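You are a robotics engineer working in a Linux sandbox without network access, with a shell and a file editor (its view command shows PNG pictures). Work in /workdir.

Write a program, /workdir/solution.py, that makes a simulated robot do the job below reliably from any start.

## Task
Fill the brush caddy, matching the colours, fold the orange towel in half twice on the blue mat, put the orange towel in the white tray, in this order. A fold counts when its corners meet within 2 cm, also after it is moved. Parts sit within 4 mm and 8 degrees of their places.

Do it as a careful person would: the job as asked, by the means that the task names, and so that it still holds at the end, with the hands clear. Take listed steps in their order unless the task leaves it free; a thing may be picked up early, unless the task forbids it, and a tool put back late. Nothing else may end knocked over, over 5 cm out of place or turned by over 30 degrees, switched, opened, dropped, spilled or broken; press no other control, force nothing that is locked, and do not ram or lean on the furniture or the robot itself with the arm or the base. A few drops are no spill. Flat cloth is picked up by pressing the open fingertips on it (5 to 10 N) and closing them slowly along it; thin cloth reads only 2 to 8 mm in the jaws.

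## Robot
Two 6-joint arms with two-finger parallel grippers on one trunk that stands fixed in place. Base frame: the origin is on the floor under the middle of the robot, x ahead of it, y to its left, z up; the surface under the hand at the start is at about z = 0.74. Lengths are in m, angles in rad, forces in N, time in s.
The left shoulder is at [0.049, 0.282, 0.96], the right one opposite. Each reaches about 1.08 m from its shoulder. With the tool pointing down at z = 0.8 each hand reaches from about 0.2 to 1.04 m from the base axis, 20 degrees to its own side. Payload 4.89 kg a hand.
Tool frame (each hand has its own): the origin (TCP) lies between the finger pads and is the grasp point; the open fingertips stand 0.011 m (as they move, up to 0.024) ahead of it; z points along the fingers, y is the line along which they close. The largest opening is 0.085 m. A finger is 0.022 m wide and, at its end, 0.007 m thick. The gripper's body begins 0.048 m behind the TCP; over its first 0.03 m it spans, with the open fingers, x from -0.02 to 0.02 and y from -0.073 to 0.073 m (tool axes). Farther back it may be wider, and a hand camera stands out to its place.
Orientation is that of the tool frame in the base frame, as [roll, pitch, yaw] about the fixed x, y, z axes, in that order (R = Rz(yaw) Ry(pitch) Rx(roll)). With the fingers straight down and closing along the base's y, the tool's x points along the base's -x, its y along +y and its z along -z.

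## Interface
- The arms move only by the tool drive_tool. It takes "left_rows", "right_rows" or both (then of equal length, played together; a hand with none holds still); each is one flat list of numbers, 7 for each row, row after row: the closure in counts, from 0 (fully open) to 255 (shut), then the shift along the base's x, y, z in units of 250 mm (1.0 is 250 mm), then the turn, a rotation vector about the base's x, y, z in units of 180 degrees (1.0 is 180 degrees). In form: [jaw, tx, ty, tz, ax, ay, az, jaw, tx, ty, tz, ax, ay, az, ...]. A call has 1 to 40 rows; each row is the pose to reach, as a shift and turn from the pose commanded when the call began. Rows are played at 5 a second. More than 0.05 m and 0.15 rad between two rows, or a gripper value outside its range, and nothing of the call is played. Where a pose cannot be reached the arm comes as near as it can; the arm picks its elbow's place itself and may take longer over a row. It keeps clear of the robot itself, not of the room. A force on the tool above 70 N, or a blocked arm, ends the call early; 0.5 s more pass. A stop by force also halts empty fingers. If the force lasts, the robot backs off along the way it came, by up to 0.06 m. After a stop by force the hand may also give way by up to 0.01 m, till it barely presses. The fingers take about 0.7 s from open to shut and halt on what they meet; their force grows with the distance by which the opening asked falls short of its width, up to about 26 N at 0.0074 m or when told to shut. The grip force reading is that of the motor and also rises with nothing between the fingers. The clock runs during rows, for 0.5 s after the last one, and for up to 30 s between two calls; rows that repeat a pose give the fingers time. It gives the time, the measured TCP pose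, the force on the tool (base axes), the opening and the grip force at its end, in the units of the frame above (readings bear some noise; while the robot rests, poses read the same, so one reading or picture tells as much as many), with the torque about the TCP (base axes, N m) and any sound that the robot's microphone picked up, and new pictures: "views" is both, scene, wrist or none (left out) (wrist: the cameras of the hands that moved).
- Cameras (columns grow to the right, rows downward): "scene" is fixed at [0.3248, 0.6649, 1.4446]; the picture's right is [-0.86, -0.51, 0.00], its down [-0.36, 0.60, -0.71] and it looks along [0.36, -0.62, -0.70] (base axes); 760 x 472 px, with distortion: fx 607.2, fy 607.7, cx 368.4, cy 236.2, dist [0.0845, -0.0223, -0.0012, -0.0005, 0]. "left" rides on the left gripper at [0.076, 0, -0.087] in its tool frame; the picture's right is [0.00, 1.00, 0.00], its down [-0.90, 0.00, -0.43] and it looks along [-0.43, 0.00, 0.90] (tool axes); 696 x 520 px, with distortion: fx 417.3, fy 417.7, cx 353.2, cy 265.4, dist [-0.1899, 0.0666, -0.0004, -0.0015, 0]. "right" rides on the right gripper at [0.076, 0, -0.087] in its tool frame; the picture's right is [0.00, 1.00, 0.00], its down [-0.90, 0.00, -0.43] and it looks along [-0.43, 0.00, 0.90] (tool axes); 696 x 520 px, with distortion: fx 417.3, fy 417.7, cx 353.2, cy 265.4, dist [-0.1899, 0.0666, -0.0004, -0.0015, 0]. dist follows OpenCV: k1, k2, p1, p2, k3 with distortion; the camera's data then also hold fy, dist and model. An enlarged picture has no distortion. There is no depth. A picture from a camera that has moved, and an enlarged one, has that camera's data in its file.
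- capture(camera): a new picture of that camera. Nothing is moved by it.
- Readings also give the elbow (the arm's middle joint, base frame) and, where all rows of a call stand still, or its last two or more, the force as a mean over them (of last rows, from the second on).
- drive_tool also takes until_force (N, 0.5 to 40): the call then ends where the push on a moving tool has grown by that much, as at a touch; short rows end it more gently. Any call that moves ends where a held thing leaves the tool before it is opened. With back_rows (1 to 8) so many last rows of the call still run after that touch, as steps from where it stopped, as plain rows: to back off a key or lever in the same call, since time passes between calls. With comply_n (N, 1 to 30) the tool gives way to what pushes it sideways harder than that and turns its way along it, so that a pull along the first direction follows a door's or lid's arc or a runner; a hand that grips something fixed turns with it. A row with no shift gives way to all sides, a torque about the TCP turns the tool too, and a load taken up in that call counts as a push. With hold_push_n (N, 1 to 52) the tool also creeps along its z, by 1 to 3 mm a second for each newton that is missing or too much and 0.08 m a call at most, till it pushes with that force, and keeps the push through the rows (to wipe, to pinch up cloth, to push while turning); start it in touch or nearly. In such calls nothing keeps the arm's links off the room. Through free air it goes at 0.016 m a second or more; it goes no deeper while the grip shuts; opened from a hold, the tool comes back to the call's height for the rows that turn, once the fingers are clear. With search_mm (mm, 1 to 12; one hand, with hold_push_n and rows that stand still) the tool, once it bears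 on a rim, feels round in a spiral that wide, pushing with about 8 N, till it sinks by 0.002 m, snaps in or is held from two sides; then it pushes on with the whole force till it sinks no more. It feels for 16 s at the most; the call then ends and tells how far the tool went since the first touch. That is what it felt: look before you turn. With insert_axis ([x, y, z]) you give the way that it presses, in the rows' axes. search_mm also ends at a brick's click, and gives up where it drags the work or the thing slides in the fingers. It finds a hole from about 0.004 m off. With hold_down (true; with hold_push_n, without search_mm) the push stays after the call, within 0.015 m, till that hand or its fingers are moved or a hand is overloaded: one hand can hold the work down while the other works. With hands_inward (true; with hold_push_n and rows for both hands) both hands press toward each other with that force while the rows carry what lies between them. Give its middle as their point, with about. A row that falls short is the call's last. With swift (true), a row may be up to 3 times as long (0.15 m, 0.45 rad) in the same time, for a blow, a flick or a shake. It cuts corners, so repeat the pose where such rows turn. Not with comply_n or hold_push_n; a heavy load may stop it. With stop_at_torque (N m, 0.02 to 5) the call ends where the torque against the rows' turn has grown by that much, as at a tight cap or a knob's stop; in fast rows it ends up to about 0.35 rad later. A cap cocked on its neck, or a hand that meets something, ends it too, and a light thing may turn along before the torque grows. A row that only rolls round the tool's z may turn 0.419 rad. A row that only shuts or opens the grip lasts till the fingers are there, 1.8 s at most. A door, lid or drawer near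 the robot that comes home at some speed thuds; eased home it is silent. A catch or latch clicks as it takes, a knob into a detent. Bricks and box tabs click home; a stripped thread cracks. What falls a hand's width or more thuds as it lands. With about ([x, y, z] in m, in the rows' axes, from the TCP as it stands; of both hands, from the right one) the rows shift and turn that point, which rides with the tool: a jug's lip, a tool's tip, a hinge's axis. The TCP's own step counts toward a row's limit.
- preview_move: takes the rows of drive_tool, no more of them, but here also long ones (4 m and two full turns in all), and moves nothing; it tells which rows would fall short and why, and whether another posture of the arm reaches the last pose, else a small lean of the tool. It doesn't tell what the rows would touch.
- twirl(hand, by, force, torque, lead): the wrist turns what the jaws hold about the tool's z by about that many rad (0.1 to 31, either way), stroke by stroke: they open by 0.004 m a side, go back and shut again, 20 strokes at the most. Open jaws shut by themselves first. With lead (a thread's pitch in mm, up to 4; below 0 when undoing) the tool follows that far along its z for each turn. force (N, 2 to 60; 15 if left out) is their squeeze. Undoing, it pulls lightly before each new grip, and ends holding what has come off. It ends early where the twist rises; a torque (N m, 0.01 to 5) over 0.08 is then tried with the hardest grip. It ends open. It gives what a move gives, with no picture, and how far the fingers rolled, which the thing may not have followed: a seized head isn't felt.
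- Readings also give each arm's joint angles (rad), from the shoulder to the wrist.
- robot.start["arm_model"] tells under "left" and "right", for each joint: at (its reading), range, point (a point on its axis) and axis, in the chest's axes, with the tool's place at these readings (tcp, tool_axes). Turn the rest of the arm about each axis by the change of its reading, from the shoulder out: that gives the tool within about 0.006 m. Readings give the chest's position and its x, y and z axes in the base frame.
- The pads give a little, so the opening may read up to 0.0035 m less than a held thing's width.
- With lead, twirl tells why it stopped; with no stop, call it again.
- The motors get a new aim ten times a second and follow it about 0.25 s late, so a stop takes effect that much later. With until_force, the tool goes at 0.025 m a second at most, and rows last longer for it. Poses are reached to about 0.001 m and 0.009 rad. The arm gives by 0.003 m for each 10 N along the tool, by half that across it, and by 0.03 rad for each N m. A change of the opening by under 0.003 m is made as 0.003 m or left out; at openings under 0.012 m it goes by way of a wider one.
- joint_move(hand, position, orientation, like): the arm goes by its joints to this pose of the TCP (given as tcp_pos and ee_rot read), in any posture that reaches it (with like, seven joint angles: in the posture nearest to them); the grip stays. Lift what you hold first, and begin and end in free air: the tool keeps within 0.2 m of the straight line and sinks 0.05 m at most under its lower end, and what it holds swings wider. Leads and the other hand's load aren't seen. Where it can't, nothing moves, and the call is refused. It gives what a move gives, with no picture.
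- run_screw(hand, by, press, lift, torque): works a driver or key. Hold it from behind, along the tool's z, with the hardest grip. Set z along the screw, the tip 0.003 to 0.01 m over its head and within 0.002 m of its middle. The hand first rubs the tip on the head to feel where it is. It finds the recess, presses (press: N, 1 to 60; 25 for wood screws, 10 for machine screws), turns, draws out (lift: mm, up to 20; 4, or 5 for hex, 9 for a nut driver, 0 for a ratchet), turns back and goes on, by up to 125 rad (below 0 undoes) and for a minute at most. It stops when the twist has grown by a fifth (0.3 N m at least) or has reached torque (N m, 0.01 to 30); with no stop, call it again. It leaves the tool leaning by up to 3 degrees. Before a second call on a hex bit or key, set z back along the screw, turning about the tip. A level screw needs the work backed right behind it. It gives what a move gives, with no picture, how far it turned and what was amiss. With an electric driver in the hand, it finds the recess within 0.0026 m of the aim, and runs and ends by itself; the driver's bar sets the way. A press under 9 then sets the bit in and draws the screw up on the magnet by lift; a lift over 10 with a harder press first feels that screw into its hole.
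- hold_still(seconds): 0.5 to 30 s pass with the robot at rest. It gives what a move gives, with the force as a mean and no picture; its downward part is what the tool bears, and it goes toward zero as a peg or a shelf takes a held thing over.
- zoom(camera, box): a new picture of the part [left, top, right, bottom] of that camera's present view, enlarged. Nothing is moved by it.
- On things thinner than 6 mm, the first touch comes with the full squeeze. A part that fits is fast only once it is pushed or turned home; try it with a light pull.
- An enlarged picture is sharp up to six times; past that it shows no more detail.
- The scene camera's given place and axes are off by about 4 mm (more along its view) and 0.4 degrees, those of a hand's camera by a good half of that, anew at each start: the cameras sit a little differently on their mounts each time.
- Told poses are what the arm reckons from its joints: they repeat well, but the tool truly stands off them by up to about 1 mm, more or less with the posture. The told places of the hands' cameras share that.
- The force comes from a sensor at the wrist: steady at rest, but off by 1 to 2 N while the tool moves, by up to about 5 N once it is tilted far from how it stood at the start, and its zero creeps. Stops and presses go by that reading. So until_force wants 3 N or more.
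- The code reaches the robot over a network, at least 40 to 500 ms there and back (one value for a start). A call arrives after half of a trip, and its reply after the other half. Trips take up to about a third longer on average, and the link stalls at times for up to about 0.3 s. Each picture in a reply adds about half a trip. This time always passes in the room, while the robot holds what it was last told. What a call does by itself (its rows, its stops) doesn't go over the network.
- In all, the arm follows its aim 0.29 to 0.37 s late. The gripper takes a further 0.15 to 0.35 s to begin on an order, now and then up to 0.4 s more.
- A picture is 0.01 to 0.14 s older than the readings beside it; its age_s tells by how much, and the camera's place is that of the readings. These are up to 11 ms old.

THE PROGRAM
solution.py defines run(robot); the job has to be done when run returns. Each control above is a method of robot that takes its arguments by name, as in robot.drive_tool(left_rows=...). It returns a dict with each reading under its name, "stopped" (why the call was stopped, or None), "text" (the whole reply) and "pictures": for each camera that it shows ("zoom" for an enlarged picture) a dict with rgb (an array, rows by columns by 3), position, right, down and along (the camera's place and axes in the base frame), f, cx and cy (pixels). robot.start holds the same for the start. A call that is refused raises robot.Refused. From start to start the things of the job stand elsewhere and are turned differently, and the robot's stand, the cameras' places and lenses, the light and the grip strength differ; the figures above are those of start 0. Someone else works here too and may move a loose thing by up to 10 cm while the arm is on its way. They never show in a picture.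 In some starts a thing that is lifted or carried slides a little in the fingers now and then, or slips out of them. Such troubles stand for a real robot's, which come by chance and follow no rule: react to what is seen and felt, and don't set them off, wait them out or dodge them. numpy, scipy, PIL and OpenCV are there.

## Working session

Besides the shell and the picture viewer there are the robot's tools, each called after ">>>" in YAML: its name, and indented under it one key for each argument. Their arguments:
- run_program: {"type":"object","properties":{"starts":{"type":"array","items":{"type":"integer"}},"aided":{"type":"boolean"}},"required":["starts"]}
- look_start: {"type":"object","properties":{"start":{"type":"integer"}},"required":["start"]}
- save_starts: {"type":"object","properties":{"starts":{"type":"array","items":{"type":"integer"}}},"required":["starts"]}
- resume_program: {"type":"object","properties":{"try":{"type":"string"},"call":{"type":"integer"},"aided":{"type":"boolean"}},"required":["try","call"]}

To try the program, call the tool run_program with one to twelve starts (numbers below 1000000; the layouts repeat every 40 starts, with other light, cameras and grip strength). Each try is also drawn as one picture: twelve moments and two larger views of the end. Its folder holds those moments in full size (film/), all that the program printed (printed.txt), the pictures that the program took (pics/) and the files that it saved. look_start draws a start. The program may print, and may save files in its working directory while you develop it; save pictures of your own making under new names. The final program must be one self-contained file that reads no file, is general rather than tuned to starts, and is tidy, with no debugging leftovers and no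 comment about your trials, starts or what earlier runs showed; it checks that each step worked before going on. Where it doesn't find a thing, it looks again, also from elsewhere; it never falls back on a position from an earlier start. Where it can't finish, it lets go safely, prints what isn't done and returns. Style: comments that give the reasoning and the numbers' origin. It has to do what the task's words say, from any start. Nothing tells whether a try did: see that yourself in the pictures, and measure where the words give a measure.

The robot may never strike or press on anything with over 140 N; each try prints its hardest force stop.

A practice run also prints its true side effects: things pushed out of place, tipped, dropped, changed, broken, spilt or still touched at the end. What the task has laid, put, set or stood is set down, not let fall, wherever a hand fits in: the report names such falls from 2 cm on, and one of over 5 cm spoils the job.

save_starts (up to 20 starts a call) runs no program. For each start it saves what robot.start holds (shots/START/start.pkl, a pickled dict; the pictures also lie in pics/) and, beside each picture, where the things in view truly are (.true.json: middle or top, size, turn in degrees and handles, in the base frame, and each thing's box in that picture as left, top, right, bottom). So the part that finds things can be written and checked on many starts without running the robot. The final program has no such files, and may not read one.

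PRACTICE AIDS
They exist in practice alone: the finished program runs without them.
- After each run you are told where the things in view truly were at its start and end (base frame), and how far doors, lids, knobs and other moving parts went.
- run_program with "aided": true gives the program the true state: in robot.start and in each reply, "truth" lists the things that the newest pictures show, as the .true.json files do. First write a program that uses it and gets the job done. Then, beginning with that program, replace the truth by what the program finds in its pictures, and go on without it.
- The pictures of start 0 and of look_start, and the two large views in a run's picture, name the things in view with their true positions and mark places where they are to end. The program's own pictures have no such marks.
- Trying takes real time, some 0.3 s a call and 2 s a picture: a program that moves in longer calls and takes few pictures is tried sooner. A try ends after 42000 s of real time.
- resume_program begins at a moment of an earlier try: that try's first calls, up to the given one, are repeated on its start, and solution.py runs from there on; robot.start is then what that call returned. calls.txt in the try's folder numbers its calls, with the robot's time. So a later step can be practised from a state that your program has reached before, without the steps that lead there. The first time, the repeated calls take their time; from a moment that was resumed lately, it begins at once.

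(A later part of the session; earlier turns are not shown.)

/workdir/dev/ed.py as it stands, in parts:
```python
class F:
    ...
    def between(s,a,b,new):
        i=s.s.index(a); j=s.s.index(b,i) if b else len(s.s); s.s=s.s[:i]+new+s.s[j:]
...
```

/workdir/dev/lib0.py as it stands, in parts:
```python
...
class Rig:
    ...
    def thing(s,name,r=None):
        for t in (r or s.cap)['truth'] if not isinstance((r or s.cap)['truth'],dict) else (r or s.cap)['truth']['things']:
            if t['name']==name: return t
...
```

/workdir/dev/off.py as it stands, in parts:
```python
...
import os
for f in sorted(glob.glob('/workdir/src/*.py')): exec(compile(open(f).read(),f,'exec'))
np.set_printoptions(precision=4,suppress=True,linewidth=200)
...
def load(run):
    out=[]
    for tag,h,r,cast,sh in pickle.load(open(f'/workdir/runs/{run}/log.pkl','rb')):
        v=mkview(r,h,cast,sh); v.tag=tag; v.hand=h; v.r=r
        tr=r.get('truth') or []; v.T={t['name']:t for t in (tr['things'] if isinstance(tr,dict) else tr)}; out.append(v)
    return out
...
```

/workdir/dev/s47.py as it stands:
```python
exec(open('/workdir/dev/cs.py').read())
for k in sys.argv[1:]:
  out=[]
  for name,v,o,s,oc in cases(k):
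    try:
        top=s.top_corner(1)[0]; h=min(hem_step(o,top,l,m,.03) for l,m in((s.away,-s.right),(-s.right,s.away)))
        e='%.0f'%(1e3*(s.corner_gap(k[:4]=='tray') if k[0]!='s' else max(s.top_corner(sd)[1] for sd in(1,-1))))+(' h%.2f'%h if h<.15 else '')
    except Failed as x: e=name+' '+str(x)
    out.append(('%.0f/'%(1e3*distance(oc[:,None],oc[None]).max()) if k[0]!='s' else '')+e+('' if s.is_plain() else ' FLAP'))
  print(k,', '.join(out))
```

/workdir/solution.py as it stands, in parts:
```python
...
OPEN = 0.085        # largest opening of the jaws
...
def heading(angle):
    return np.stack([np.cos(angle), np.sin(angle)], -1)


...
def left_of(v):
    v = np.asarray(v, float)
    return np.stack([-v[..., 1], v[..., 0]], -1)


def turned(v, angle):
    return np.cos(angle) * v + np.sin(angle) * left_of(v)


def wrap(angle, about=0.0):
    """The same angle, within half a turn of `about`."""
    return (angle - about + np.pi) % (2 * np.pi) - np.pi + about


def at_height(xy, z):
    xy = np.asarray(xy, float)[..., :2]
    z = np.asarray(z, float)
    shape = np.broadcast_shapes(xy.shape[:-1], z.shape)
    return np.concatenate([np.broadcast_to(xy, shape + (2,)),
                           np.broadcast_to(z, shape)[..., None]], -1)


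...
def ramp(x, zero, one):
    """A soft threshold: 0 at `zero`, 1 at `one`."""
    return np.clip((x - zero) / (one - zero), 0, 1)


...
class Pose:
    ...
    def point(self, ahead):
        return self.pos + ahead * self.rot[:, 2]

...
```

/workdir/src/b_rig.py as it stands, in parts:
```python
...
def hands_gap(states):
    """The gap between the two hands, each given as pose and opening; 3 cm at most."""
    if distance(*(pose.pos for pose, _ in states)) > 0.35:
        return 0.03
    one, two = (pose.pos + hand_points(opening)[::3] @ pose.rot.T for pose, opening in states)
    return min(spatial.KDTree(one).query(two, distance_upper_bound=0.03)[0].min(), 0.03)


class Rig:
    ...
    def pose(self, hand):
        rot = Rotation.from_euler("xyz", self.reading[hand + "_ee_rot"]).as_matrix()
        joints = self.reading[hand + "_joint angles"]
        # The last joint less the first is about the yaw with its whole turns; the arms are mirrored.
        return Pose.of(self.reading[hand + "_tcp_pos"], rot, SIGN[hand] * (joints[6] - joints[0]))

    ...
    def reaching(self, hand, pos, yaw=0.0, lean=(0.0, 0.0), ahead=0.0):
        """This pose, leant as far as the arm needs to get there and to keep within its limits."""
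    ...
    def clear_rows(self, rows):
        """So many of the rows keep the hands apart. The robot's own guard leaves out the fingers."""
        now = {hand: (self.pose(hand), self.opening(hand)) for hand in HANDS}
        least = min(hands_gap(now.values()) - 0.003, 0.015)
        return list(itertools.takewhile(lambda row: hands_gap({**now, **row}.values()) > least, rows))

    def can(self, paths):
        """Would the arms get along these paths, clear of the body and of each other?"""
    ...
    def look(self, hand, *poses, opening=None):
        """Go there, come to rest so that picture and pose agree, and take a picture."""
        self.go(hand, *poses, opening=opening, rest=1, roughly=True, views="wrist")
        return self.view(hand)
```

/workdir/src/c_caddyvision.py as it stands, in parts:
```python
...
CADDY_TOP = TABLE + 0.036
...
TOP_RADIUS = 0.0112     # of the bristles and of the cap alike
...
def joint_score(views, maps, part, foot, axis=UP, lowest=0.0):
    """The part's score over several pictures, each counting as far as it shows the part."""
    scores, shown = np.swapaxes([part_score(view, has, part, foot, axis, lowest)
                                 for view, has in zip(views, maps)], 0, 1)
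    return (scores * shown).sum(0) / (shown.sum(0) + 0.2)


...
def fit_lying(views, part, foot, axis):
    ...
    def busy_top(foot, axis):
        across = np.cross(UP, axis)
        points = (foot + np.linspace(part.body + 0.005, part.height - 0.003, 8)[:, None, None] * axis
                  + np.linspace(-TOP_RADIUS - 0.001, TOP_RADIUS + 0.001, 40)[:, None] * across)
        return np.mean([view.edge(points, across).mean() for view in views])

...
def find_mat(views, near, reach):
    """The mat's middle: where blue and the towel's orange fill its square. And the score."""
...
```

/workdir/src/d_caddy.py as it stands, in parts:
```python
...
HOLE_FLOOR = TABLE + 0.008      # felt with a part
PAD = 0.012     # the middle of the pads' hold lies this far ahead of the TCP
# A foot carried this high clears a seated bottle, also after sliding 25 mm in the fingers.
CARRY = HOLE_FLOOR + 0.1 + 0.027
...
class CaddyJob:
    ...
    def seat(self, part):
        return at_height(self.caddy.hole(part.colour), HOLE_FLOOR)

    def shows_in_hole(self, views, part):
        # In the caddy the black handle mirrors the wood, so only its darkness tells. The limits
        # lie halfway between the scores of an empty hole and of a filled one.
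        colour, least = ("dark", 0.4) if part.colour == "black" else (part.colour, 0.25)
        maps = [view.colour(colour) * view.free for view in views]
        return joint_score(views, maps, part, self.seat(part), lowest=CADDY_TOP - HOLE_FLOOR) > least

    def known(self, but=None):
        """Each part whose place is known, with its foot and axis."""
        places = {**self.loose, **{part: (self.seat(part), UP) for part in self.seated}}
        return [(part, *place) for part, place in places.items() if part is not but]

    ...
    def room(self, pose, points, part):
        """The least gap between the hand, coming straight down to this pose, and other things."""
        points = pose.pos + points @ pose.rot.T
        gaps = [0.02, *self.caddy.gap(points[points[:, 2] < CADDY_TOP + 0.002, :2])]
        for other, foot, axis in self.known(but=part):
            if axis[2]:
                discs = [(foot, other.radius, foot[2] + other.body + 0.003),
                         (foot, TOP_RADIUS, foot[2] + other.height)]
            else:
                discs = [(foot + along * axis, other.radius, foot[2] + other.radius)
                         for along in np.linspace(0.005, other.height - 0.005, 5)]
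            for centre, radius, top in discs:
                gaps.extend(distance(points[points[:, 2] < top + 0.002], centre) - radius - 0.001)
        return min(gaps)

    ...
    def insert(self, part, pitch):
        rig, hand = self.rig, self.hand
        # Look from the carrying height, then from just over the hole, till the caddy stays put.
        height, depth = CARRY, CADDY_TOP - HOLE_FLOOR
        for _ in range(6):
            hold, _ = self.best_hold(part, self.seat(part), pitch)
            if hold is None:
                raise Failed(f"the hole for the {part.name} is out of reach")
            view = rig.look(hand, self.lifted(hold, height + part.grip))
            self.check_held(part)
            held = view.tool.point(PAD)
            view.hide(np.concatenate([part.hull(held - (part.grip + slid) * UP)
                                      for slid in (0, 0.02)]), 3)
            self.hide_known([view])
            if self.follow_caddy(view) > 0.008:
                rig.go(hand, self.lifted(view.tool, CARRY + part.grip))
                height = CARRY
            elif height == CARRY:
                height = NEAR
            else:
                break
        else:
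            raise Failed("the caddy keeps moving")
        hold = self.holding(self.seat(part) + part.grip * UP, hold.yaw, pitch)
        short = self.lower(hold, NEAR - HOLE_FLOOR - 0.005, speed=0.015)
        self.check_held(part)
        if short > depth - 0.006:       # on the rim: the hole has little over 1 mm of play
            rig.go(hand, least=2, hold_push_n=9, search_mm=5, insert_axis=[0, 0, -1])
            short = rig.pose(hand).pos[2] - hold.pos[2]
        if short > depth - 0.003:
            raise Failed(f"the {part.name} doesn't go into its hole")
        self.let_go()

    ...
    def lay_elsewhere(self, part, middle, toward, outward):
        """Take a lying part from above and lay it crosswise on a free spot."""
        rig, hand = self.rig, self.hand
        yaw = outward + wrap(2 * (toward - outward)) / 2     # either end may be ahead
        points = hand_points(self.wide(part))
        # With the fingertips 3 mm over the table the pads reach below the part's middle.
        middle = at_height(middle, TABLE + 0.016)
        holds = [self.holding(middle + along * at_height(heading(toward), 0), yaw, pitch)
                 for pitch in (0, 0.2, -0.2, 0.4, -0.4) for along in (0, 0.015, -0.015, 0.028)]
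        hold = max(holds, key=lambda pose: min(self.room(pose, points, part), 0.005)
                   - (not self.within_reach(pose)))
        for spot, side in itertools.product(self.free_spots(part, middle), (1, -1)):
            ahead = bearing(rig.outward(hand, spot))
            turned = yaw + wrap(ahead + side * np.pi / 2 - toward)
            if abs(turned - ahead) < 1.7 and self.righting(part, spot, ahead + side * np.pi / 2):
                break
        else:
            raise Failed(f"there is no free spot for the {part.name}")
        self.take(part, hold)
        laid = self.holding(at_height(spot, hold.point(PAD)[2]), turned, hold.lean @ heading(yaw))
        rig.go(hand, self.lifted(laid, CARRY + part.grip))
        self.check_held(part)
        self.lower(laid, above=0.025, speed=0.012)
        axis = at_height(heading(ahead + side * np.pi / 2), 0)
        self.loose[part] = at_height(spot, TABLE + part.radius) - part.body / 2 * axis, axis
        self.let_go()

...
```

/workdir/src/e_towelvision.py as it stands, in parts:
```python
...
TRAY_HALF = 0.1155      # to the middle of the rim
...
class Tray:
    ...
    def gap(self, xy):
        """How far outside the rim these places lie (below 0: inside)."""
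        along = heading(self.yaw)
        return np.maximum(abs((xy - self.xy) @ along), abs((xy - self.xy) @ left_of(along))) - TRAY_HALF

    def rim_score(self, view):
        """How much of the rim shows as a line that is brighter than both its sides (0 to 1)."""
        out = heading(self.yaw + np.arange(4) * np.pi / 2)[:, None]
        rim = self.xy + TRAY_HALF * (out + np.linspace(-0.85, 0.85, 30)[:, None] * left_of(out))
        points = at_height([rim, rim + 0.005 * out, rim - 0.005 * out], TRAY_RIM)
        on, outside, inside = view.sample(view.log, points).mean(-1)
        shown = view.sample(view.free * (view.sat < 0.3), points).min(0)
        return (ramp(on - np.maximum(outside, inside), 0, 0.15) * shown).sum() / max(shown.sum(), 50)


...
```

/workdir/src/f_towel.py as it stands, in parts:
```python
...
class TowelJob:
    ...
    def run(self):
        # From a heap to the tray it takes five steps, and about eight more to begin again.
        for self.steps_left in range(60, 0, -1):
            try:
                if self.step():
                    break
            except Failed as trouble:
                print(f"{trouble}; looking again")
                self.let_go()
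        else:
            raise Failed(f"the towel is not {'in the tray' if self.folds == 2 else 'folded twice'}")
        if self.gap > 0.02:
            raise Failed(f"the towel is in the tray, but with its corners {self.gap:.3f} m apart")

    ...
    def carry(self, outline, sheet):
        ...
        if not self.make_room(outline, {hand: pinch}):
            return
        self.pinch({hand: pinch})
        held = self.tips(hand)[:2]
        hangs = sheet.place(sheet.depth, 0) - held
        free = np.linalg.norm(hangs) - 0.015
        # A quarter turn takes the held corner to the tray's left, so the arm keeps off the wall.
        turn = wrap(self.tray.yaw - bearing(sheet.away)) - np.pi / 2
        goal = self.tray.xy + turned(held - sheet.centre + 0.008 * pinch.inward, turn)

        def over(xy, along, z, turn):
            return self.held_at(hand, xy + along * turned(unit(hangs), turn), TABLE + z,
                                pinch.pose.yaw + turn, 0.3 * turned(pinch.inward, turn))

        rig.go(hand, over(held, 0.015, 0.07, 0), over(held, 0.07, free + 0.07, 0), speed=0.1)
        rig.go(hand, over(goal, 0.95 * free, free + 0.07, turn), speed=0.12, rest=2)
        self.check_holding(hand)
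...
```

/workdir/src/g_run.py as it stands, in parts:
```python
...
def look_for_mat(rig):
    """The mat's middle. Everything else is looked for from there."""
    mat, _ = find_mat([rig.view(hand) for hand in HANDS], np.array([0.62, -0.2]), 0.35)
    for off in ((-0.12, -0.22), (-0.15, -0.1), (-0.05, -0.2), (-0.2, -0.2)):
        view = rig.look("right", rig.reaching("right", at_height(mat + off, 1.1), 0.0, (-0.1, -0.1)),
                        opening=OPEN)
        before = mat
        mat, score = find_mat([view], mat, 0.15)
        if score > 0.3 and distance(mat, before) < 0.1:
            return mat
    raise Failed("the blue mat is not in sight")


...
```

```bash
cd /workdir && python3 - <<'E'
import sys; sys.path.insert(0,'dev'); from ed import F
with F('src/b_rig.py') as f:
    f.rep("# The last joint less the first is about the yaw with its whole turns; the arms are mirrored.","# The last joint less the first is about the yaw with its whole turns, mirrored by arm.")
    f.rep('''"""So many of the rows keep the hands apart. The robot's own guard leaves out the fingers."""''','''"""As many rows as keep the hands apart. The robot's own guard leaves out the fingers."""''')
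    f.rep('''        return list(itertools.takewhile(lambda row: hands_gap({**now, **row}.values()) > least, rows))
''','''        return list(itertools.takewhile(
            lambda row: hands_gap({**now, **row}.values()) > least, rows))
''')
    f.s=f.s.rstrip('\n')+'\n\n\n'
with F('src/c_caddyvision.py') as f:
    f.rep('''        points = (foot + np.linspace(part.body + 0.005, part.height - 0.003, 8)[:, None, None] * axis
                  + np.linspace(-TOP_RADIUS - 0.001, TOP_RADIUS + 0.001, 40)[:, None] * across)
''','''        along = np.linspace(part.body + 0.005, part.height - 0.003, 8)[:, None, None]
        aside = np.linspace(-TOP_RADIUS - 0.001, TOP_RADIUS + 0.001, 40)[:, None]
        points = foot + along * axis + aside * across
''')
with F('src/d_caddy.py') as f:
    f.rep('''        return joint_score(views, maps, part, self.seat(part), lowest=CADDY_TOP - HOLE_FLOOR) > least
''','''        return joint_score(views, maps, part, self.seat(part), lowest=HOLE_DEPTH) > least
''')
    f.rep('''PAD = 0.012 ''','''HOLE_DEPTH = CADDY_TOP - HOLE_FLOOR
PAD = 0.012 ''')
    f.rep("height, depth = CARRY, CADDY_TOP - HOLE_FLOOR","height = CARRY")
    f.rep("short > depth - 0.006:       #","short > HOLE_DEPTH - 0.006:      #")
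    f.rep("short > depth - 0.003","short > HOLE_DEPTH - 0.003")
    f.rep('''            turned = yaw + wrap(ahead + side * np.pi / 2 - toward)
            if abs(turned - ahead) <''','''            to_yaw = yaw + wrap(ahead + side * np.pi / 2 - toward)
            if abs(to_yaw - ahead) <''')
    f.rep("hold.point(PAD)[2]), turned, hold.lean","hold.point(PAD)[2]), to_yaw, hold.lean")
    f.between("        for other, foot, axis in self.known(but=part):","            for centre, radius, top in discs",'''        for thing, foot, axis in self.known(but=part):
            if axis[2]:
                discs = [(foot, thing.radius, foot[2] + thing.body + 0.003),
                         (foot, TOP_RADIUS, foot[2] + thing.height)]
            else:
                discs = [(foot + along * axis, thing.radius, foot[2] + thing.radius)
                         for along in np.linspace(0.005, thing.height - 0.005, 5)]
''')
with F('src/e_towelvision.py') as f:
    f.rep('''        along = heading(self.yaw)
        return np.maximum(abs((xy - self.xy) @ along), abs((xy - self.xy) @ left_of(along))) - TRAY_HALF
''','''        return np.abs(turned(xy - self.xy, -self.yaw)).max(-1) - TRAY_HALF
''')
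    f.rep('''        return (ramp(on - np.maximum(outside, inside), 0, 0.15) * shown).sum() / max(shown.sum(), 50)
''','''        ridge = ramp(on - np.maximum(outside, inside), 0, 0.15)
        return (ridge * shown).sum() / max(shown.sum(), 50)
''')
with F('src/g_run.py') as f:
    f.rep('''        view = rig.look("right", rig.reaching("right", at_height(mat + off, 1.1), 0.0, (-0.1, -0.1)),
                        opening=OPEN)
        before = mat
        mat, score = find_mat([view], mat, 0.15)
''','''        pose, before = rig.reaching("right", at_height(mat + off, 1.1), 0.0, (-0.1, -0.1)), mat
        mat, score = find_mat([rig.look("right", pose, opening=OPEN)], mat, 0.15)
''')
import glob
for p in sorted(glob.glob('src/*.py')):
    s=open(p).read().strip('\n'); open(p,'w').write(s+('\n' if 'g_run' in p else '\n\n\n'))
E
cat src/*.py > solution.py; awk 'length>100' solution.py; python3 -m pyflakes solution.py 2>&1 | head; python3 -m py_compile solution.py; python3 dev/s47.py strip
```

```text
python3.13: No module named pyflakes
strip 0, 1, 0, 1, 2, 3, 1, 1, 0, 0, 1, 12 FLAP, 0, 0, -0, 1, strip_069_127_0947 a corner of the towel is tucked under, 0, strip_069_142_0668 a corner of the towel is tucked under, 1, 1, 1, 0, 0, 0, 1, -0, -0, 3, 0, 1, 0
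```

View /workdir/runs/069_start158/film.png

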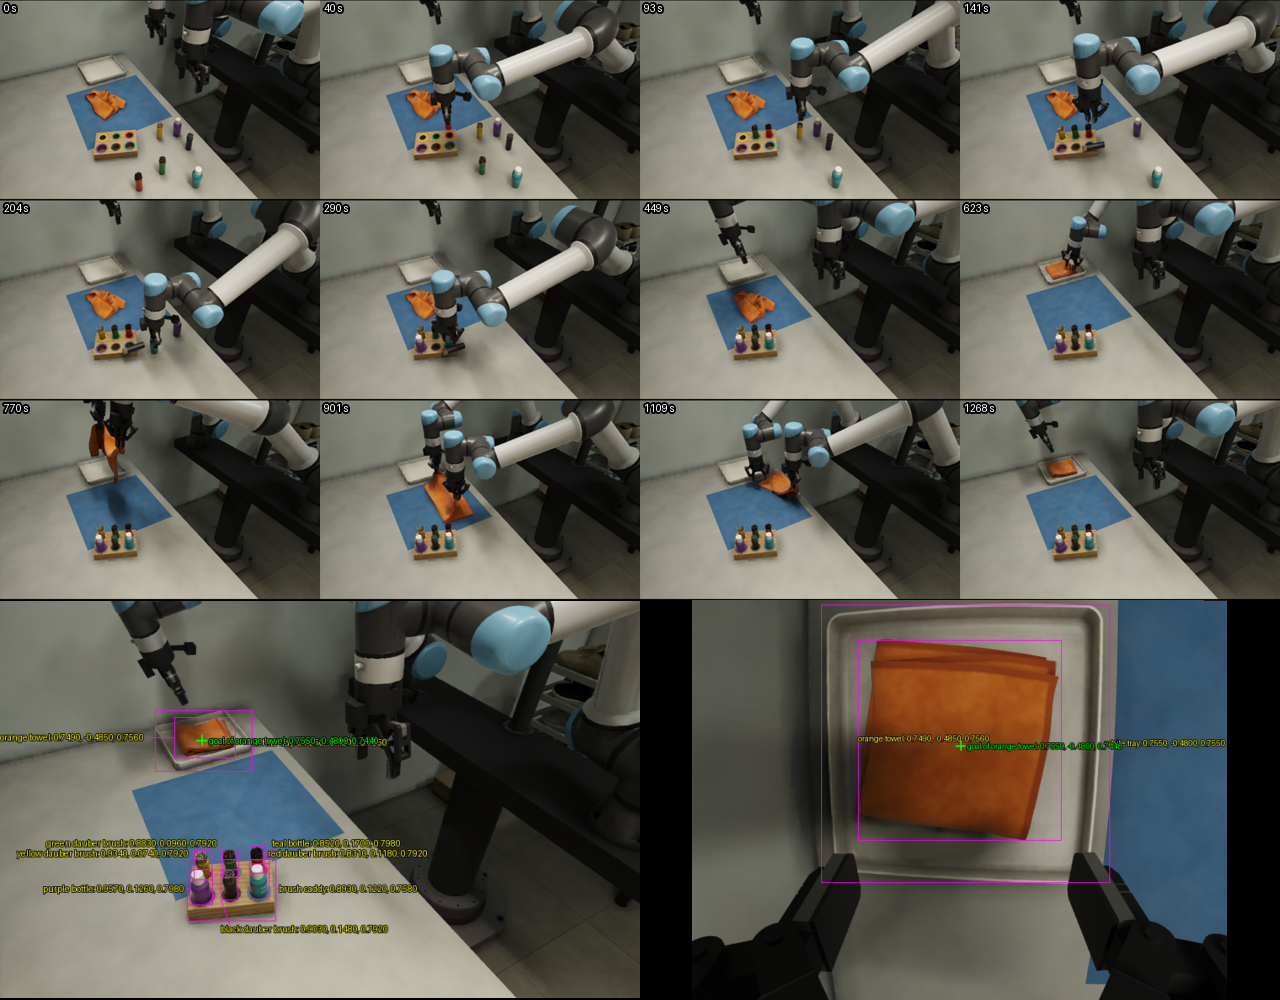

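```bash
cd /workdir && for r in runs/*; do if grep -q -E "brush|bottle|caddy (is not|has moved|keeps)" $r/printed.txt 2>/dev/null && grep -q "looking again" $r/printed.txt; then echo "$r: $(grep -E '(brush|bottle|caddy).*looking again' $r/printed.txt | sed 's/; looking again//' | cut -c1-70 | tr '\n' '|' | cut -c1-300)"; fi; done; grep -l -E "Done: the caddy" runs/*/printed.txt | wc -l
```

```text
runs/017_start0: teal bottle err [0.8 0.5] teal bottle: the caddy is not to be seen|teal bottle: not seen standing on the table|teal bottle: not seen standing on the table|teal bottle: not seen standing on the table|
runs/018_start19: r 0.4 z 0.7478; g 0.6 z 0.748; y 1.3 z 0.7486; b 0.7 z 0.7483; t 0.5 z|purple bottle: the hand can't reach it and its hole|purple bottle: the hand can't reach it and its hole|purple bottle: the hand can't reach it and its hole|
runs/018_start24: r 0.9 z 0.7638; g 0.3 z 0.7482; y 1.0 z 0.7477; b 1.0 black brush: it |t 1.0 z 0.7479; p 1.1 z 0.7482; b 32.2 black brush: it is not between |b 35.1 black brush: it is not between the jaws|b 34.6 black brush: it is not between the jaws|
runs/018_start6: r 1.6 z 0.748; g 1.2 z 0.748; y 0.7 z 0.7474; b 1.0 z 0.7474; teal bot|p 1.3 z 0.7505; teal bottle: the hand can't reach it and its hole|teal bottle: the hand can't reach it and its hole|teal bottle: the hand can't reach it and its hole|
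runs/019_start19: r 0.8 short 0.0003; g 0.9 short -0.0001; the green brush doesn't show |y 0.6 short 0.0001; b 0.7 short 0.0003; the black brush doesn't show i|t 0.6 short 0.0004; p 0.6 short 0.0001; the black brush is not where i|the black brush is not where it was seen before|the black brush is not where it was see
runs/019_start24: r 1.0 short 0.0146; g 0.2 short 0.0004; y 1.0 short 0.0002; b 1.0 shor|
runs/019_start6: r 1.5 short -0.0004; g 1.4 short -0.0008; y 1.1 short 0.0004; b 0.8 sh|t 1.9 short 0.0; p 1.3 short 0.0007; the hand can't get at the black b|the black brush is not where it was seen before|the hand can't get at the black brush or its hole|the black brush is not where it was seen before|the black br
runs/020_start7: p 0.8 short 0.0007; t(lying) 2.2 t(lying) 6.6 t 1.6 the teal bottle is|
runs/058_start83: the hand can't get at the black brush or its hole|the black brush is not where it was seen before|the black brush is not where it was seen before|
runs/058_start84: the green brush is not between the jaws|the green brush is not where it was seen before|
runs/058_start85: the caddy has moved while the green brush was put in|
runs/058_start99: the green brush is not between the jaws|
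runs/068_start171: the teal bottle doesn't go into its hole|
runs/069_start158: the black brush is not between the jaws|the teal bottle doesn't go into its hole|the black brush is not where it was seen before|
46
```

```bash
cd /workdir && sed -i 's/held - sheet.centre + 0.008 \* pinch.inward/held - sheet.centre + 0.01 * pinch.inward/' src/f_towel.py && cat src/*.py > solution.py && python3 -m py_compile solution.py
```

```text
(no output)
```

>>> run_program:
  starts: [200,203,205,211,216,218,219,221,222,231]

```text
start 200: the program ran to its end; ended at 686 s after 278 calls; force stops 0; side effects: none; picture: runs/070_start200/film.png
truly, at the start (base frame, m): brush caddy middle [0.693, 0.152, 0.758], turned 3.0 degrees; red dauber brush middle [0.499, 0.161, 0.784], turned 125.0 degrees; green dauber brush middle [0.873, 0.312, 0.784], turned -97.0 degrees; yellow dauber brush middle [0.555, 0.241, 0.784], turned -149.0 degrees; black dauber brush middle [0.947, 0.185, 0.784], turned 174.0 degrees; teal bottle middle [0.586, 0.385, 0.79], turned -17.0 degrees; purple bottle middle [0.56, 0.183, 0.79], turned -91.0 degrees; orange towel middle [0.736, -0.112, 0.759], its own corners [[0.68, -0.013, 0.743], [0.654, -0.122, 0.743], [0.731, -0.257, 0.743], [0.727, -0.036, 0.777]], 31% lying open; blue mat top [0.695, -0.08, 0.74], turned 90.0 degrees; tray top [0.655, -0.43, 0.744], turned -90.0 degrees; white tray middle [0.655, -0.43, 0.755], turned -90.0 degrees
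truly, at the end (base frame, m): brush caddy middle [0.693, 0.159, 0.758], turned 3.0 degrees; red dauber brush middle [0.638, 0.128, 0.792], turned 116.0 degrees; green dauber brush middle [0.695, 0.13, 0.792], turned -110.0 degrees; yellow dauber brush middle [0.751, 0.133, 0.792], turned -114.0 degrees; black dauber brush middle [0.692, 0.187, 0.792], turned 111.0 degrees; teal bottle middle [0.636, 0.184, 0.798], turned -53.0 degrees; purple bottle middle [0.747, 0.19, 0.798], turned -107.0 degrees; orange towel middle [0.653, -0.425, 0.756], its own corners [[0.577, -0.354, 0.759], [0.572, -0.351, 0.753], [0.586, -0.348, 0.748], [0.588, -0.349, 0.771]], 27% lying open; blue mat top [0.695, -0.08, 0.74], turned 90.0 degrees; tray top [0.655, -0.43, 0.744], turned -90.0 degrees; white tray middle [0.655, -0.43, 0.755], turned -90.0 degrees
a corner of the towel is tucked under; opening the towel again
the corners lie 0.028 m apart; opening the towel again
Done: the caddy is filled and the folded towel lies in the tray.

start 203: the program ran to its end; ended at 385 s after 172 calls; force stops 0; side effects: none; picture: runs/070_start203/film.png
truly, at the start (base frame, m): brush caddy middle [0.803, 0.147, 0.758], turned 131.0 degrees; red dauber brush middle [0.752, 0.34, 0.784], turned -99.0 degrees; green dauber brush middle [0.628, 0.179, 0.784], turned -55.0 degrees; yellow dauber brush middle [0.49, 0.174, 0.784], turned -149.0 degrees; black dauber brush middle [0.633, 0.401, 0.784], turned 138.0 degrees; teal bottle middle [0.548, 0.173, 0.79], turned 146.0 degrees; purple bottle middle [0.539, 0.237, 0.79], turned -153.0 degrees; orange towel middle [0.688, -0.132, 0.759], its own corners [[0.597, -0.069, 0.743], [0.626, -0.185, 0.743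], [0.751, -0.257, 0.743], [0.637, -0.077, 0.782]], 29% lying open; blue mat top [0.695, -0.08, 0.74], turned 90.0 degrees; tray top [0.655, -0.43, 0.744], turned -90.0 degrees; white tray middle [0.655, -0.43, 0.755], turned -90.0 degrees
truly, at the end (base frame, m): brush caddy middle [0.803, 0.146, 0.758], turned 131.0 degrees; red dauber brush middle [0.861, 0.123, 0.792], turned -101.0 degrees; green dauber brush middle [0.824, 0.164, 0.792], turned -50.0 degrees; yellow dauber brush middle [0.787, 0.206, 0.792], turned -178.0 degrees; black dauber brush middle [0.781, 0.127, 0.792], turned 175.0 degrees; teal bottle middle [0.819, 0.085, 0.798], turned 167.0 degrees; purple bottle middle [0.744, 0.17, 0.798], turned -136.0 degrees; orange towel middle [0.655, -0.427, 0.756], its own corners [[0.59, -0.354, 0.771], [0.575, -0.356, 0.755], [0.58, -0.352, 0.748], [0.591, -0.349, 0.747]], 26% lying open; blue mat top [0.695, -0.08, 0.74], turned 90.0 degrees; tray top [0.655, -0.43, 0.744], turned -90.0 degrees; white tray middle [0.655, -0.43, 0.755], turned -90.0 degrees
stopped in row 5 (left hand): the held thing left the tool; the commanded pose is now the measured one; looking again
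Done: the caddy is filled and the folded towel lies in the tray.

start 205: the program ran to its end; ended at 408 s after 165 calls; force stops 0; side effects: none; picture: runs/070_start205/film.png
truly, at the start (base frame, m): brush caddy middle [0.619, 0.237, 0.758], turned 161.0 degrees; red dauber brush middle [0.337, 0.174, 0.784], turned 90.0 degrees; green dauber brush middle [0.332, 0.395, 0.784], turned 32.0 degrees; yellow dauber brush middle [0.317, 0.295, 0.784], turned -145.0 degrees; black dauber brush middle [0.37, 0.296, 0.784], turned 169.0 degrees; teal bottle middle [0.47, 0.207, 0.79], turned 152.0 degrees; purple bottle middle [0.48, 0.282, 0.79], turned 33.0 degrees; orange towel middle [0.509, -0.048, 0.759], its own corners [[0.408, 0.007, 0.743], [0.447, -0.106, 0.743], [0.57, -0.175, 0.743], [0.481, -0.026, 0.786]], 34% lying open; blue mat top [0.495, -0.08, 0.74], turned 90.0 degrees; tray top [0.455, -0.43, 0.744], turned -90.0 degrees
truly, at the end (base frame, m): brush caddy middle [0.62, 0.237, 0.758], turned 161.0 degrees; red dauber brush middle [0.683, 0.245, 0.792], turned 116.0 degrees; green dauber brush middle [0.63, 0.263, 0.792], turned 22.0 degrees; yellow dauber brush middle [0.577, 0.281, 0.792], turned -139.0 degrees; black dauber brush middle [0.61, 0.21, 0.792], turned 84.0 degrees; teal bottle middle [0.665, 0.191, 0.798], turned -127.0 degrees; purple bottle middle [0.559, 0.228, 0.798], turned 75.0 degrees; orange towel middle [0.458, -0.425, 0.756], its own corners [[0.385, -0.359, 0.771], [0.372, -0.357, 0.753], [0.379, -0.356, 0.75], [0.388, -0.355, 0.747]], 27% lying open; blue mat top [0.495, -0.08, 0.74], turned 90.0 degrees; tray top [0.455, -0.43, 0.744], turned -90.0 degrees; white tray middle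 [0.455, -0.43, 0.755], turned -90.0 degrees
Done: the caddy is filled and the folded towel lies in the tray.

start 211: the program ran to its end; ended at 457 s after 191 calls; force stops 0; side effects: none; picture: runs/070_start211/film.png
truly, at the start (base frame, m): brush caddy middle [0.644, -0.057, 0.758], turned -92.0 degrees; red dauber brush middle [0.762, -0.047, 0.784], turned -76.0 degrees; green dauber brush middle [0.549, -0.017, 0.784], turned 162.0 degrees; yellow dauber brush middle [0.483, -0.036, 0.784], turned 123.0 degrees; black dauber brush middle [0.425, 0.015, 0.784], turned -81.0 degrees; teal bottle middle [0.48, -0.108, 0.79], turned 13.0 degrees; purple bottle middle [0.411, -0.113, 0.79], turned 130.0 degrees; orange towel middle [0.657, -0.364, 0.761], its own corners [[0.581, -0.29, 0.743], [0.593, -0.407, 0.743], [0.685, -0.491, 0.744], [0.615, -0.305, 0.784]], 27% lying open; blue mat top [0.595, -0.38, 0.74], turned 90.0 degrees; tray top [0.555, -0.73, 0.744], turned -90.0 degrees; white tray middle [0.555, -0.73, 0.755], turned -90.0 degrees
truly, at the end (base frame, m): brush caddy middle [0.646, -0.055, 0.758], turned -92.0 degrees; red dauber brush middle [0.619, 0.001, 0.792], turned -80.0 degrees; green dauber brush middle [0.618, -0.055, 0.792], turned 118.0 degrees; yellow dauber brush middle [0.616, -0.111, 0.792], turned 108.0 degrees; black dauber brush middle [0.674, -0.056, 0.792], turned -77.0 degrees; teal bottle middle [0.675, 0.001, 0.798], turned 13.0 degrees; purple bottle middle [0.672, -0.112, 0.798], turned 151.0 degrees; orange towel middle [0.554, -0.729, 0.755], its own corners [[0.49, -0.656, 0.771], [0.473, -0.657, 0.756], [0.477, -0.655, 0.751], [0.484, -0.654, 0.747]], 26% lying open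; blue mat top [0.595, -0.38, 0.74], turned 90.0 degrees; tray top [0.555, -0.73, 0.744], turned -90.0 degrees; white tray middle [0.555, -0.73, 0.755], turned -90.0 degrees
the black brush doesn't go into its hole; looking again
Done: the caddy is filled and the folded towel lies in the tray.

start 216: the program ran to its end; ended at 385 s after 172 calls; force stops 0; side effects: none; picture: runs/070_start216/film.png
truly, at the start (base frame, m): brush caddy middle [0.829, 0.141, 0.758], turned -81.0 degrees; red dauber brush middle [0.624, 0.354, 0.784], turned 154.0 degrees; green dauber brush middle [0.711, 0.254, 0.784], turned 159.0 degrees; yellow dauber brush middle [0.697, 0.153, 0.784], turned 42.0 degrees; black dauber brush middle [0.68, 0.338, 0.784], turned -162.0 degrees; teal bottle middle [0.614, 0.223, 0.79], turned -31.0 degrees; purple bottle middle [0.568, 0.163, 0.79], turned -85.0 degrees; orange towel middle [0.845, -0.115, 0.759], its own corners [[0.796, -0.014, 0.743], [0.762, -0.122, 0.743], [0.825, -0.258, 0.743], [0.844, -0.037, 0.775]], 32% lying open; blue mat top [0.745, -0.08, 0.74], turned 90.0 degrees; tray top [0.705, -0.43, 0.744], turned -90.0 degrees; white tray middle [0.705, -0.43, 0.755], turned -90.0 degrees
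truly, at the end (base frame, m): brush caddy middle [0.829, 0.141, 0.758], turned -81.0 degrees; red dauber brush middle [0.792, 0.192, 0.792], turned 137.0 degrees; green dauber brush middle [0.801, 0.136, 0.792], turned 117.0 degrees; yellow dauber brush middle [0.81, 0.081, 0.792], turned 6.0 degrees; black dauber brush middle [0.856, 0.145, 0.792], turned -150.0 degrees; teal bottle middle [0.848, 0.201, 0.798], turned -80.0 degrees; purple bottle middle [0.866, 0.09, 0.798], turned -95.0 degrees; orange towel middle [0.711, -0.423, 0.756], its own corners [[0.639, -0.352, 0.772], [0.625, -0.351, 0.753], [0.628, -0.361, 0.75], [0.637, -0.359, 0.747]], 28% lying open; blue mat top [0.745, -0.08, 0.74], turned 90.0 degrees; tray top [0.705, -0.43, 0.744], turned -90.0 degrees; white tray middle [0.705, -0.43, 0.755], turned -90.0 degrees
stopped in row 5 (left hand): the held thing left the tool; the commanded pose is now the measured one; looking again
Done: the caddy is filled and the folded towel lies in the tray.

start 218: the program ran to its end; ended at 601 s after 269 calls; force stops 0; side effects: none; picture: runs/070_start218/film.png
truly, at the start (base frame, m): brush caddy middle [0.551, 0.066, 0.758], turned -11.0 degrees; red dauber brush middle [0.253, 0.104, 0.784], turned -151.0 degrees; green dauber brush middle [0.349, -0.036, 0.784], turned 87.0 degrees; yellow dauber brush middle [0.509, -0.052, 0.784], turned 176.0 degrees; black dauber brush middle [0.273, 0.017, 0.784], turned 76.0 degrees; teal bottle middle [0.288, -0.065, 0.79], turned 22.0 degrees; purple bottle middle [0.392, 0.109, 0.79], turned 157.0 degrees; orange towel middle [0.511, -0.35, 0.761], its own corners [[0.439, -0.264, 0.743], [0.442, -0.385, 0.743],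 [0.545, -0.486, 0.743], [0.47, -0.297, 0.789]], 27% lying open; blue mat top [0.445, -0.33, 0.74], turned 90.0 degrees; tray top [0.405, -0.68, 0.744], turned -90.0 degrees; white tray middle [0.405, -0.68, 0.755], turned -90.0 degrees
truly, at the end (base frame, m): brush caddy middle [0.552, 0.066, 0.758], turned -11.0 degrees; red dauber brush middle [0.491, 0.049, 0.792], turned -134.0 degrees; green dauber brush middle [0.547, 0.038, 0.792], turned 60.0 degrees; yellow dauber brush middle [0.601, 0.028, 0.792], turned -173.0 degrees; black dauber brush middle [0.557, 0.094, 0.792], turned 41.0 degrees; teal bottle middle [0.502, 0.104, 0.798], turned 34.0 degrees; purple bottle middle [0.612, 0.084, 0.798], turned 146.0 degrees; orange towel middle [0.405, -0.679, 0.757], its own corners [[0.339, -0.602, 0.757], [0.333, -0.607, 0.748], [0.343, -0.62, 0.748], [0.34, -0.6, 0.766]], 26% lying open; blue mat top [0.445, -0.33, 0.74], turned 90.0 degrees; tray top [0.405, -0.68, 0.744], turned -90.0 degrees; white tray middle [0.405, -0.68, 0.755], turned -90.0 degrees
the corners lie 0.028 m apart; opening the towel again
Done: the caddy is filled and the folded towel lies in the tray.

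start 219: the program ran to its end; ended at 963 s after 411 calls; force stops 0; side effects: none; picture: runs/070_start219/film.png
truly, at the start (base frame, m): brush caddy middle [0.954, 0.263, 0.758], turned -68.0 degrees; red dauber brush middle [0.818, 0.292, 0.784], turned -59.0 degrees; green dauber brush middle [0.653, 0.427, 0.784], turned -142.0 degrees; yellow dauber brush middle [0.579, 0.403, 0.784], turned 146.0 degrees; black dauber brush middle [0.584, 0.178, 0.784], turned -13.0 degrees; teal bottle middle [0.661, 0.302, 0.79], turned -35.0 degrees; purple bottle middle [0.568, 0.121, 0.79], turned 54.0 degrees; orange towel middle [0.828, -0.055, 0.759], its own corners [[0.791, 0.052, 0.743], [0.748, -0.054, 0.743], [0.788, -0.191, 0.743], [0.848, 0.03, 0.769]], 30% lying open; blue mat top [0.795, -0.08, 0.74], turned 90.0 degrees; tray top [0.755, -0.43, 0.744], turned -90.0 degrees
truly, at the end (base frame, m): brush caddy middle [0.954, 0.263, 0.758], turned -68.0 degrees; red dauber brush middle [0.907, 0.303, 0.792], turned -57.0 degrees; green dauber brush middle [0.928, 0.251, 0.792], turned 177.0 degrees; yellow dauber brush middle [0.949, 0.2, 0.792], turned 94.0 degrees; black dauber brush middle [0.98, 0.273, 0.792], turned 95.0 degrees; teal bottle middle [0.958, 0.326, 0.798], turned -47.0 degrees; purple bottle middle [1.003, 0.221, 0.798], turned 130.0 degrees; orange towel middle [0.75, -0.426, 0.756], its own corners [[0.678, -0.35, 0.747], [0.688, -0.347, 0.77], [0.673, -0.355, 0.757], [0.667, -0.357, 0.748]], 27% lying open; blue mat top [0.795, -0.08, 0.74], turned 90.0 degrees; tray top [0.755, -0.43, 0.744], turned -90.0 degrees; white tray middle [0.755, -0.43, 0.755], turned -90.0 degrees
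the corners lie 0.022 m apart; opening the towel again
the hands would meet; looking again
the fingers didn't get all plies of the towel; looking again
the hands would meet; looking again
the hands would meet; looking again
Done: the caddy is filled and the folded towel lies in the tray.

start 221: the program ran to its end; ended at 412 s after 174 calls; force stops 0; side effects: none; picture: runs/070_start221/film.png
truly, at the start (base frame, m): brush caddy middle [0.779, 0.148, 0.758], turned 103.0 degrees; red dauber brush middle [0.706, 0.307, 0.784], turned -38.0 degrees; green dauber brush middle [0.575, 0.182, 0.784], turned 166.0 degrees; yellow dauber brush middle [0.718, 0.404, 0.784], turned -123.0 degrees; black dauber brush middle [0.581, 0.421, 0.784], turned 110.0 degrees; teal bottle middle [0.837, 0.325, 0.79], turned -163.0 degrees; purple bottle middle [0.652, 0.151, 0.79], turned 22.0 degrees; orange towel middle [0.832, -0.15, 0.76], its own corners [[0.763, -0.07, 0.743], [0.765, -0.19, 0.743], [0.846, -0.282, 0.743], [0.805, -0.067, 0.774]], 28% lying open; blue mat top [0.795, -0.08, 0.74], turned 90.0 degrees; tray top [0.755, -0.43, 0.744], turned -90.0 degrees; white tray middle [0.755, -0.43, 0.755], turned -90.0 degrees
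truly, at the end (base frame, m): brush caddy middle [0.779, 0.148, 0.758], turned 103.0 degrees; red dauber brush middle [0.819, 0.099, 0.792], turned -50.0 degrees; green dauber brush middle [0.807, 0.154, 0.792], turned 136.0 degrees; yellow dauber brush middle [0.794, 0.208, 0.792], turned -172.0 degrees; black dauber brush middle [0.751, 0.142, 0.792], turned 117.0 degrees; teal bottle middle [0.764, 0.087, 0.798], turned 174.0 degrees; purple bottle middle [0.739, 0.196, 0.798], turned 17.0 degrees; orange towel middle [0.757, -0.424, 0.756], its own corners [[0.688, -0.356, 0.771], [0.673, -0.354, 0.754], [0.679, -0.353, 0.749], [0.688, -0.349, 0.747]], 27% lying open; blue mat top [0.795, -0.08, 0.74], turned 90.0 degrees; tray top [0.755, -0.43, 0.744], turned -90.0 degrees; white tray middle [0.755, -0.43, 0.755], turned -90.0 degrees
Done: the caddy is filled and the folded towel lies in the tray.

start 222: the program ran to its end; ended at 830 s after 366 calls; force stops 0; side effects: none; picture: runs/070_start222/film.png
truly, at the start (base frame, m): brush caddy middle [0.839, 0.147, 0.758], turned 55.0 degrees; red dauber brush middle [0.586, 0.222, 0.784], turned -59.0 degrees; green dauber brush middle [0.6, 0.275, 0.784], turned -179.0 degrees; yellow dauber brush middle [0.777, 0.288, 0.784], turned -39.0 degrees; black dauber brush middle [0.52, 0.282, 0.784], turned 22.0 degrees; teal bottle middle [0.717, 0.325, 0.79], turned 38.0 degrees; purple bottle middle [0.652, 0.43, 0.79], turned -142.0 degrees; orange towel middle [0.659, -0.094, 0.759], its own corners [[0.612, 0.005, 0.743], [0.579, -0.113, 0.743], [0.637, -0.237, 0.743], [0.663, -0.001, 0.761]], 29% lying open; blue mat top [0.695, -0.08, 0.74], turned 90.0 degrees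; tray top [0.655, -0.43, 0.744], turned -90.0 degrees; white tray middle [0.655, -0.43, 0.755], turned -90.0 degrees
truly, at the end (base frame, m): brush caddy middle [0.84, 0.146, 0.758], turned 55.0 degrees; yellow dauber brush middle [0.896, 0.176, 0.792], turned 1.0 degrees; teal bottle middle [0.785, 0.116, 0.798], turned 58.0 degrees; orange towel middle [0.651, -0.427, 0.755], its own corners [[0.576, -0.353, 0.75], [0.585, -0.351, 0.747], [0.589, -0.352, 0.765], [0.574, -0.35, 0.756]], 27% lying open; blue mat top [0.695, -0.08, 0.74], turned 90.0 degrees; tray top [0.655, -0.43, 0.744], turned -90.0 degrees; white tray middle [0.655, -0.43, 0.755], turned -90.0 degrees
the hands would meet; looking again
the corners lie 0.024 m apart; opening the towel again
Done: the caddy is filled and the folded towel lies in the tray.

start 231: the program ran to its end; ended at 473 s after 206 calls; force stops 0; side effects: none; picture: runs/070_start231/film.png
truly, at the start (base frame, m): brush caddy middle [0.827, 0.125, 0.758], turned -104.0 degrees; red dauber brush middle [0.545, 0.16, 0.784], turned 64.0 degrees; green dauber brush middle [0.589, 0.049, 0.784], turned 177.0 degrees; yellow dauber brush middle [0.643, 0.144, 0.784], turned -129.0 degrees; black dauber brush middle [0.72, 0.153, 0.784], turned -167.0 degrees; teal bottle middle [0.67, 0.086, 0.79], turned 95.0 degrees; purple bottle middle [0.79, 0.293, 0.79], turned -129.0 degrees; orange towel middle [0.78, -0.26, 0.76], its own corners [[0.71, -0.174, 0.743], [0.705, -0.291, 0.743], [0.804, -0.405, 0.743], [0.752, -0.188, 0.783]], 29% lying open; blue mat top [0.745, -0.18, 0.74], turned 90.0 degrees; tray top [0.705, -0.53, 0.744], turned -90.0 degrees; white tray middle [0.705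, -0.53, 0.755], turned -90.0 degrees
truly, at the end (base frame, m): brush caddy middle [0.827, 0.125, 0.758], turned -104.0 degrees; red dauber brush middle [0.813, 0.186, 0.792], turned 75.0 degrees; green dauber brush middle [0.799, 0.131, 0.792], turned 133.0 degrees; yellow dauber brush middle [0.786, 0.076, 0.792], turned -175.0 degrees; black dauber brush middle [0.854, 0.118, 0.792], turned -166.0 degrees; teal bottle middle [0.867, 0.174, 0.798], turned 67.0 degrees; purple bottle middle [0.841, 0.063, 0.798], turned -177.0 degrees; orange towel middle [0.702, -0.529, 0.756], its own corners [[0.639, -0.455, 0.771], [0.622, -0.457, 0.768], [0.628, -0.452, 0.75], [0.638, -0.45, 0.747]], 27% lying open; blue mat top [0.745, -0.18, 0.74], turned 90.0 degrees; tray top [0.705, -0.53, 0.744], turned -90.0 degrees; white tray middle [0.705, -0.53, 0.755], turned -90.0 degrees
a corner of the towel is tucked under; opening the towel again
Done: the caddy is filled and the folded towel lies in the tray.
```

```bash
cd /workdir && ls runs/070_start218/pics | grep png | tr '\n' ' ' | cut -c1-2500; echo; sed -n 125,175p runs/070_start218/calls.txt | tr '\n' ';' | cut -c1-1500; echo; cat runs/070_start218/pics/$(ls runs/070_start218/pics | grep json | tail -1)
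```

```text
000_left.png 000_right.png 000_scene.png 001_right.png 002_left.png 003_left.png 005_left.png 006_left.png 008_left.png 010_left.png 016_left.png 018_left.png 024_left.png 025_left.png 027_left.png 033_left.png 035_left.png 041_left.png 042_left.png 044_left.png 050_left.png 051_left.png 058_left.png 059_left.png 061_left.png 067_left.png 068_left.png 075_left.png 076_left.png 077_left.png 084_left.png 085_left.png 091_left.png 092_left.png 093_left.png 100_left.png 101_left.png 107_left.png 109_right.png 111_right.png 113_right.png 116_left.png 124_right.png 140_right.png 141_right.png 142_left.png 142_right.png 150_left.png 150_right.png 151_left.png 151_right.png 157_right.png 164_right.png 166_left.png 168_left.png 170_left.png 179_right.png 181_right.png 182_right.png 184_right.png 195_right.png 196_right.png 197_right.png 200_right.png 208_left.png 222_right.png 223_right.png 230_right.png 237_right.png 240_left.png 247_right.png 262_right.png 263_right.png 264_left.png 264_right.png 271_left.png 271_right.png 273_left.png 273_right.png 278_right.png 284_right.png 287_left.png 289_left.png 291_left.png 299_right.png 313_right.png 

125 279.9 s drive_tool;126 282.0 s drive_tool;127 284.6 s drive_tool;128 286.5 s drive_tool;129 287.8 s drive_tool;130 291.1 s drive_tool;131 292.0 s drive_tool;132 294.7 s drive_tool;133 296.8 s drive_tool;134 300.1 s drive_tool;135 302.1 s drive_tool;136 303.2 s drive_tool;137 304.5 s drive_tool;138 305.6 s drive_tool;139 309.0 s drive_tool;140 310.7 s drive_tool;141 312.4 s drive_tool;142 313.8 s drive_tool;143 317.9 s drive_tool;144 319.0 s drive_tool;145 319.9 s drive_tool;146 321.4 s drive_tool;147 322.6 s drive_tool;148 324.1 s drive_tool;149 325.6 s drive_tool;150 327.9 s drive_tool;151 330.1 s drive_tool;152 332.2 s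 drive_tool;153 335.1 s drive_tool;154 336.2 s drive_tool;155 342.2 s drive_tool;156 347.9 s drive_tool;157 350.8 s drive_tool;158 351.9 s drive_tool;159 352.9 s drive_tool;160 356.8 s drive_tool;161 358.2 s drive_tool;162 359.6 s drive_tool;163 359.9 s preview_move;164 360.8 s drive_tool;165 362.9 s drive_tool;166 364.9 s drive_tool;167 366.8 s drive_tool;168 368.2 s drive_tool;169 370.7 s drive_tool;170 371.6 s drive_tool;171 373.3 s drive_tool;172 375.8 s drive_tool;173 378.0 s drive_tool;174 379.9 s drive_tool;175 381.2 s drive_tool;

{"position": [0.4047, -0.6436, 1.0362], "right": [-0.0205, 0.993, -0.1167], "down": [0.9838, 0.0408, 0.1743], "along": [0.1779, -0.1112, -0.9777], "f": 417.3, "cx": 353.2, "cy": 265.4, "fy": 417.7, "dist": [-0.1899, 0.0666, -0.0004, -0.0015, 0], "model": "radial", "age_s": 0.111}
```

```bash
cd /workdir && cat > dev/s48.py <<'E'
# unaided runs: all right-camera pictures taken from high enough over a towel, cropped to it
import sys,glob,json,cv2,numpy as np
ims=[]
for run in sys.argv[1:]:
  last=None
  for f in sorted(glob.glob(f'runs/{run}/pics/*_right.png')):
    j=json.load(open(f[:-4]+'.json')); h=j['position'][2]-.74
    if not(.285<h<.37) or abs(j['right'][1])<.98: continue
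    im=cv2.imread(f); l=np.log(im+8.); m=np.uint8(l[...,2]-l[...,0]>.7); n,lab,st,_=cv2.connectedComponentsWithStats(m)
    if n<2: continue
    x,y,w,hh,a=st[1+st[1:,4].argmax()]
    if last is not None and abs(a-last)<150: continue
    last=a; r=max(w,hh)+20; c=cv2.getRectSubPix(im,(int(r),int(r)),(float(x+w/2),float(y+hh/2)))[::-1,::-1]
    c=cv2.resize(c,(266,266),interpolation=cv2.INTER_AREA); cv2.putText(c,run[-3:]+' '+f[-13:-10],(2,12),0,.45,(255,255,255)); ims.append(c)
ims=ims[:36]; ims+=[ims[0]*0]*(-len(ims)%6); cv2.imwrite('view/a.png',np.vstack([np.hstack(ims[i:i+6]) for i in range(0,len(ims),6)]))
E
python3 dev/s48.py 070_start200 070_start218 070_start219 070_start222 070_start231
```

```text
(no output)
```

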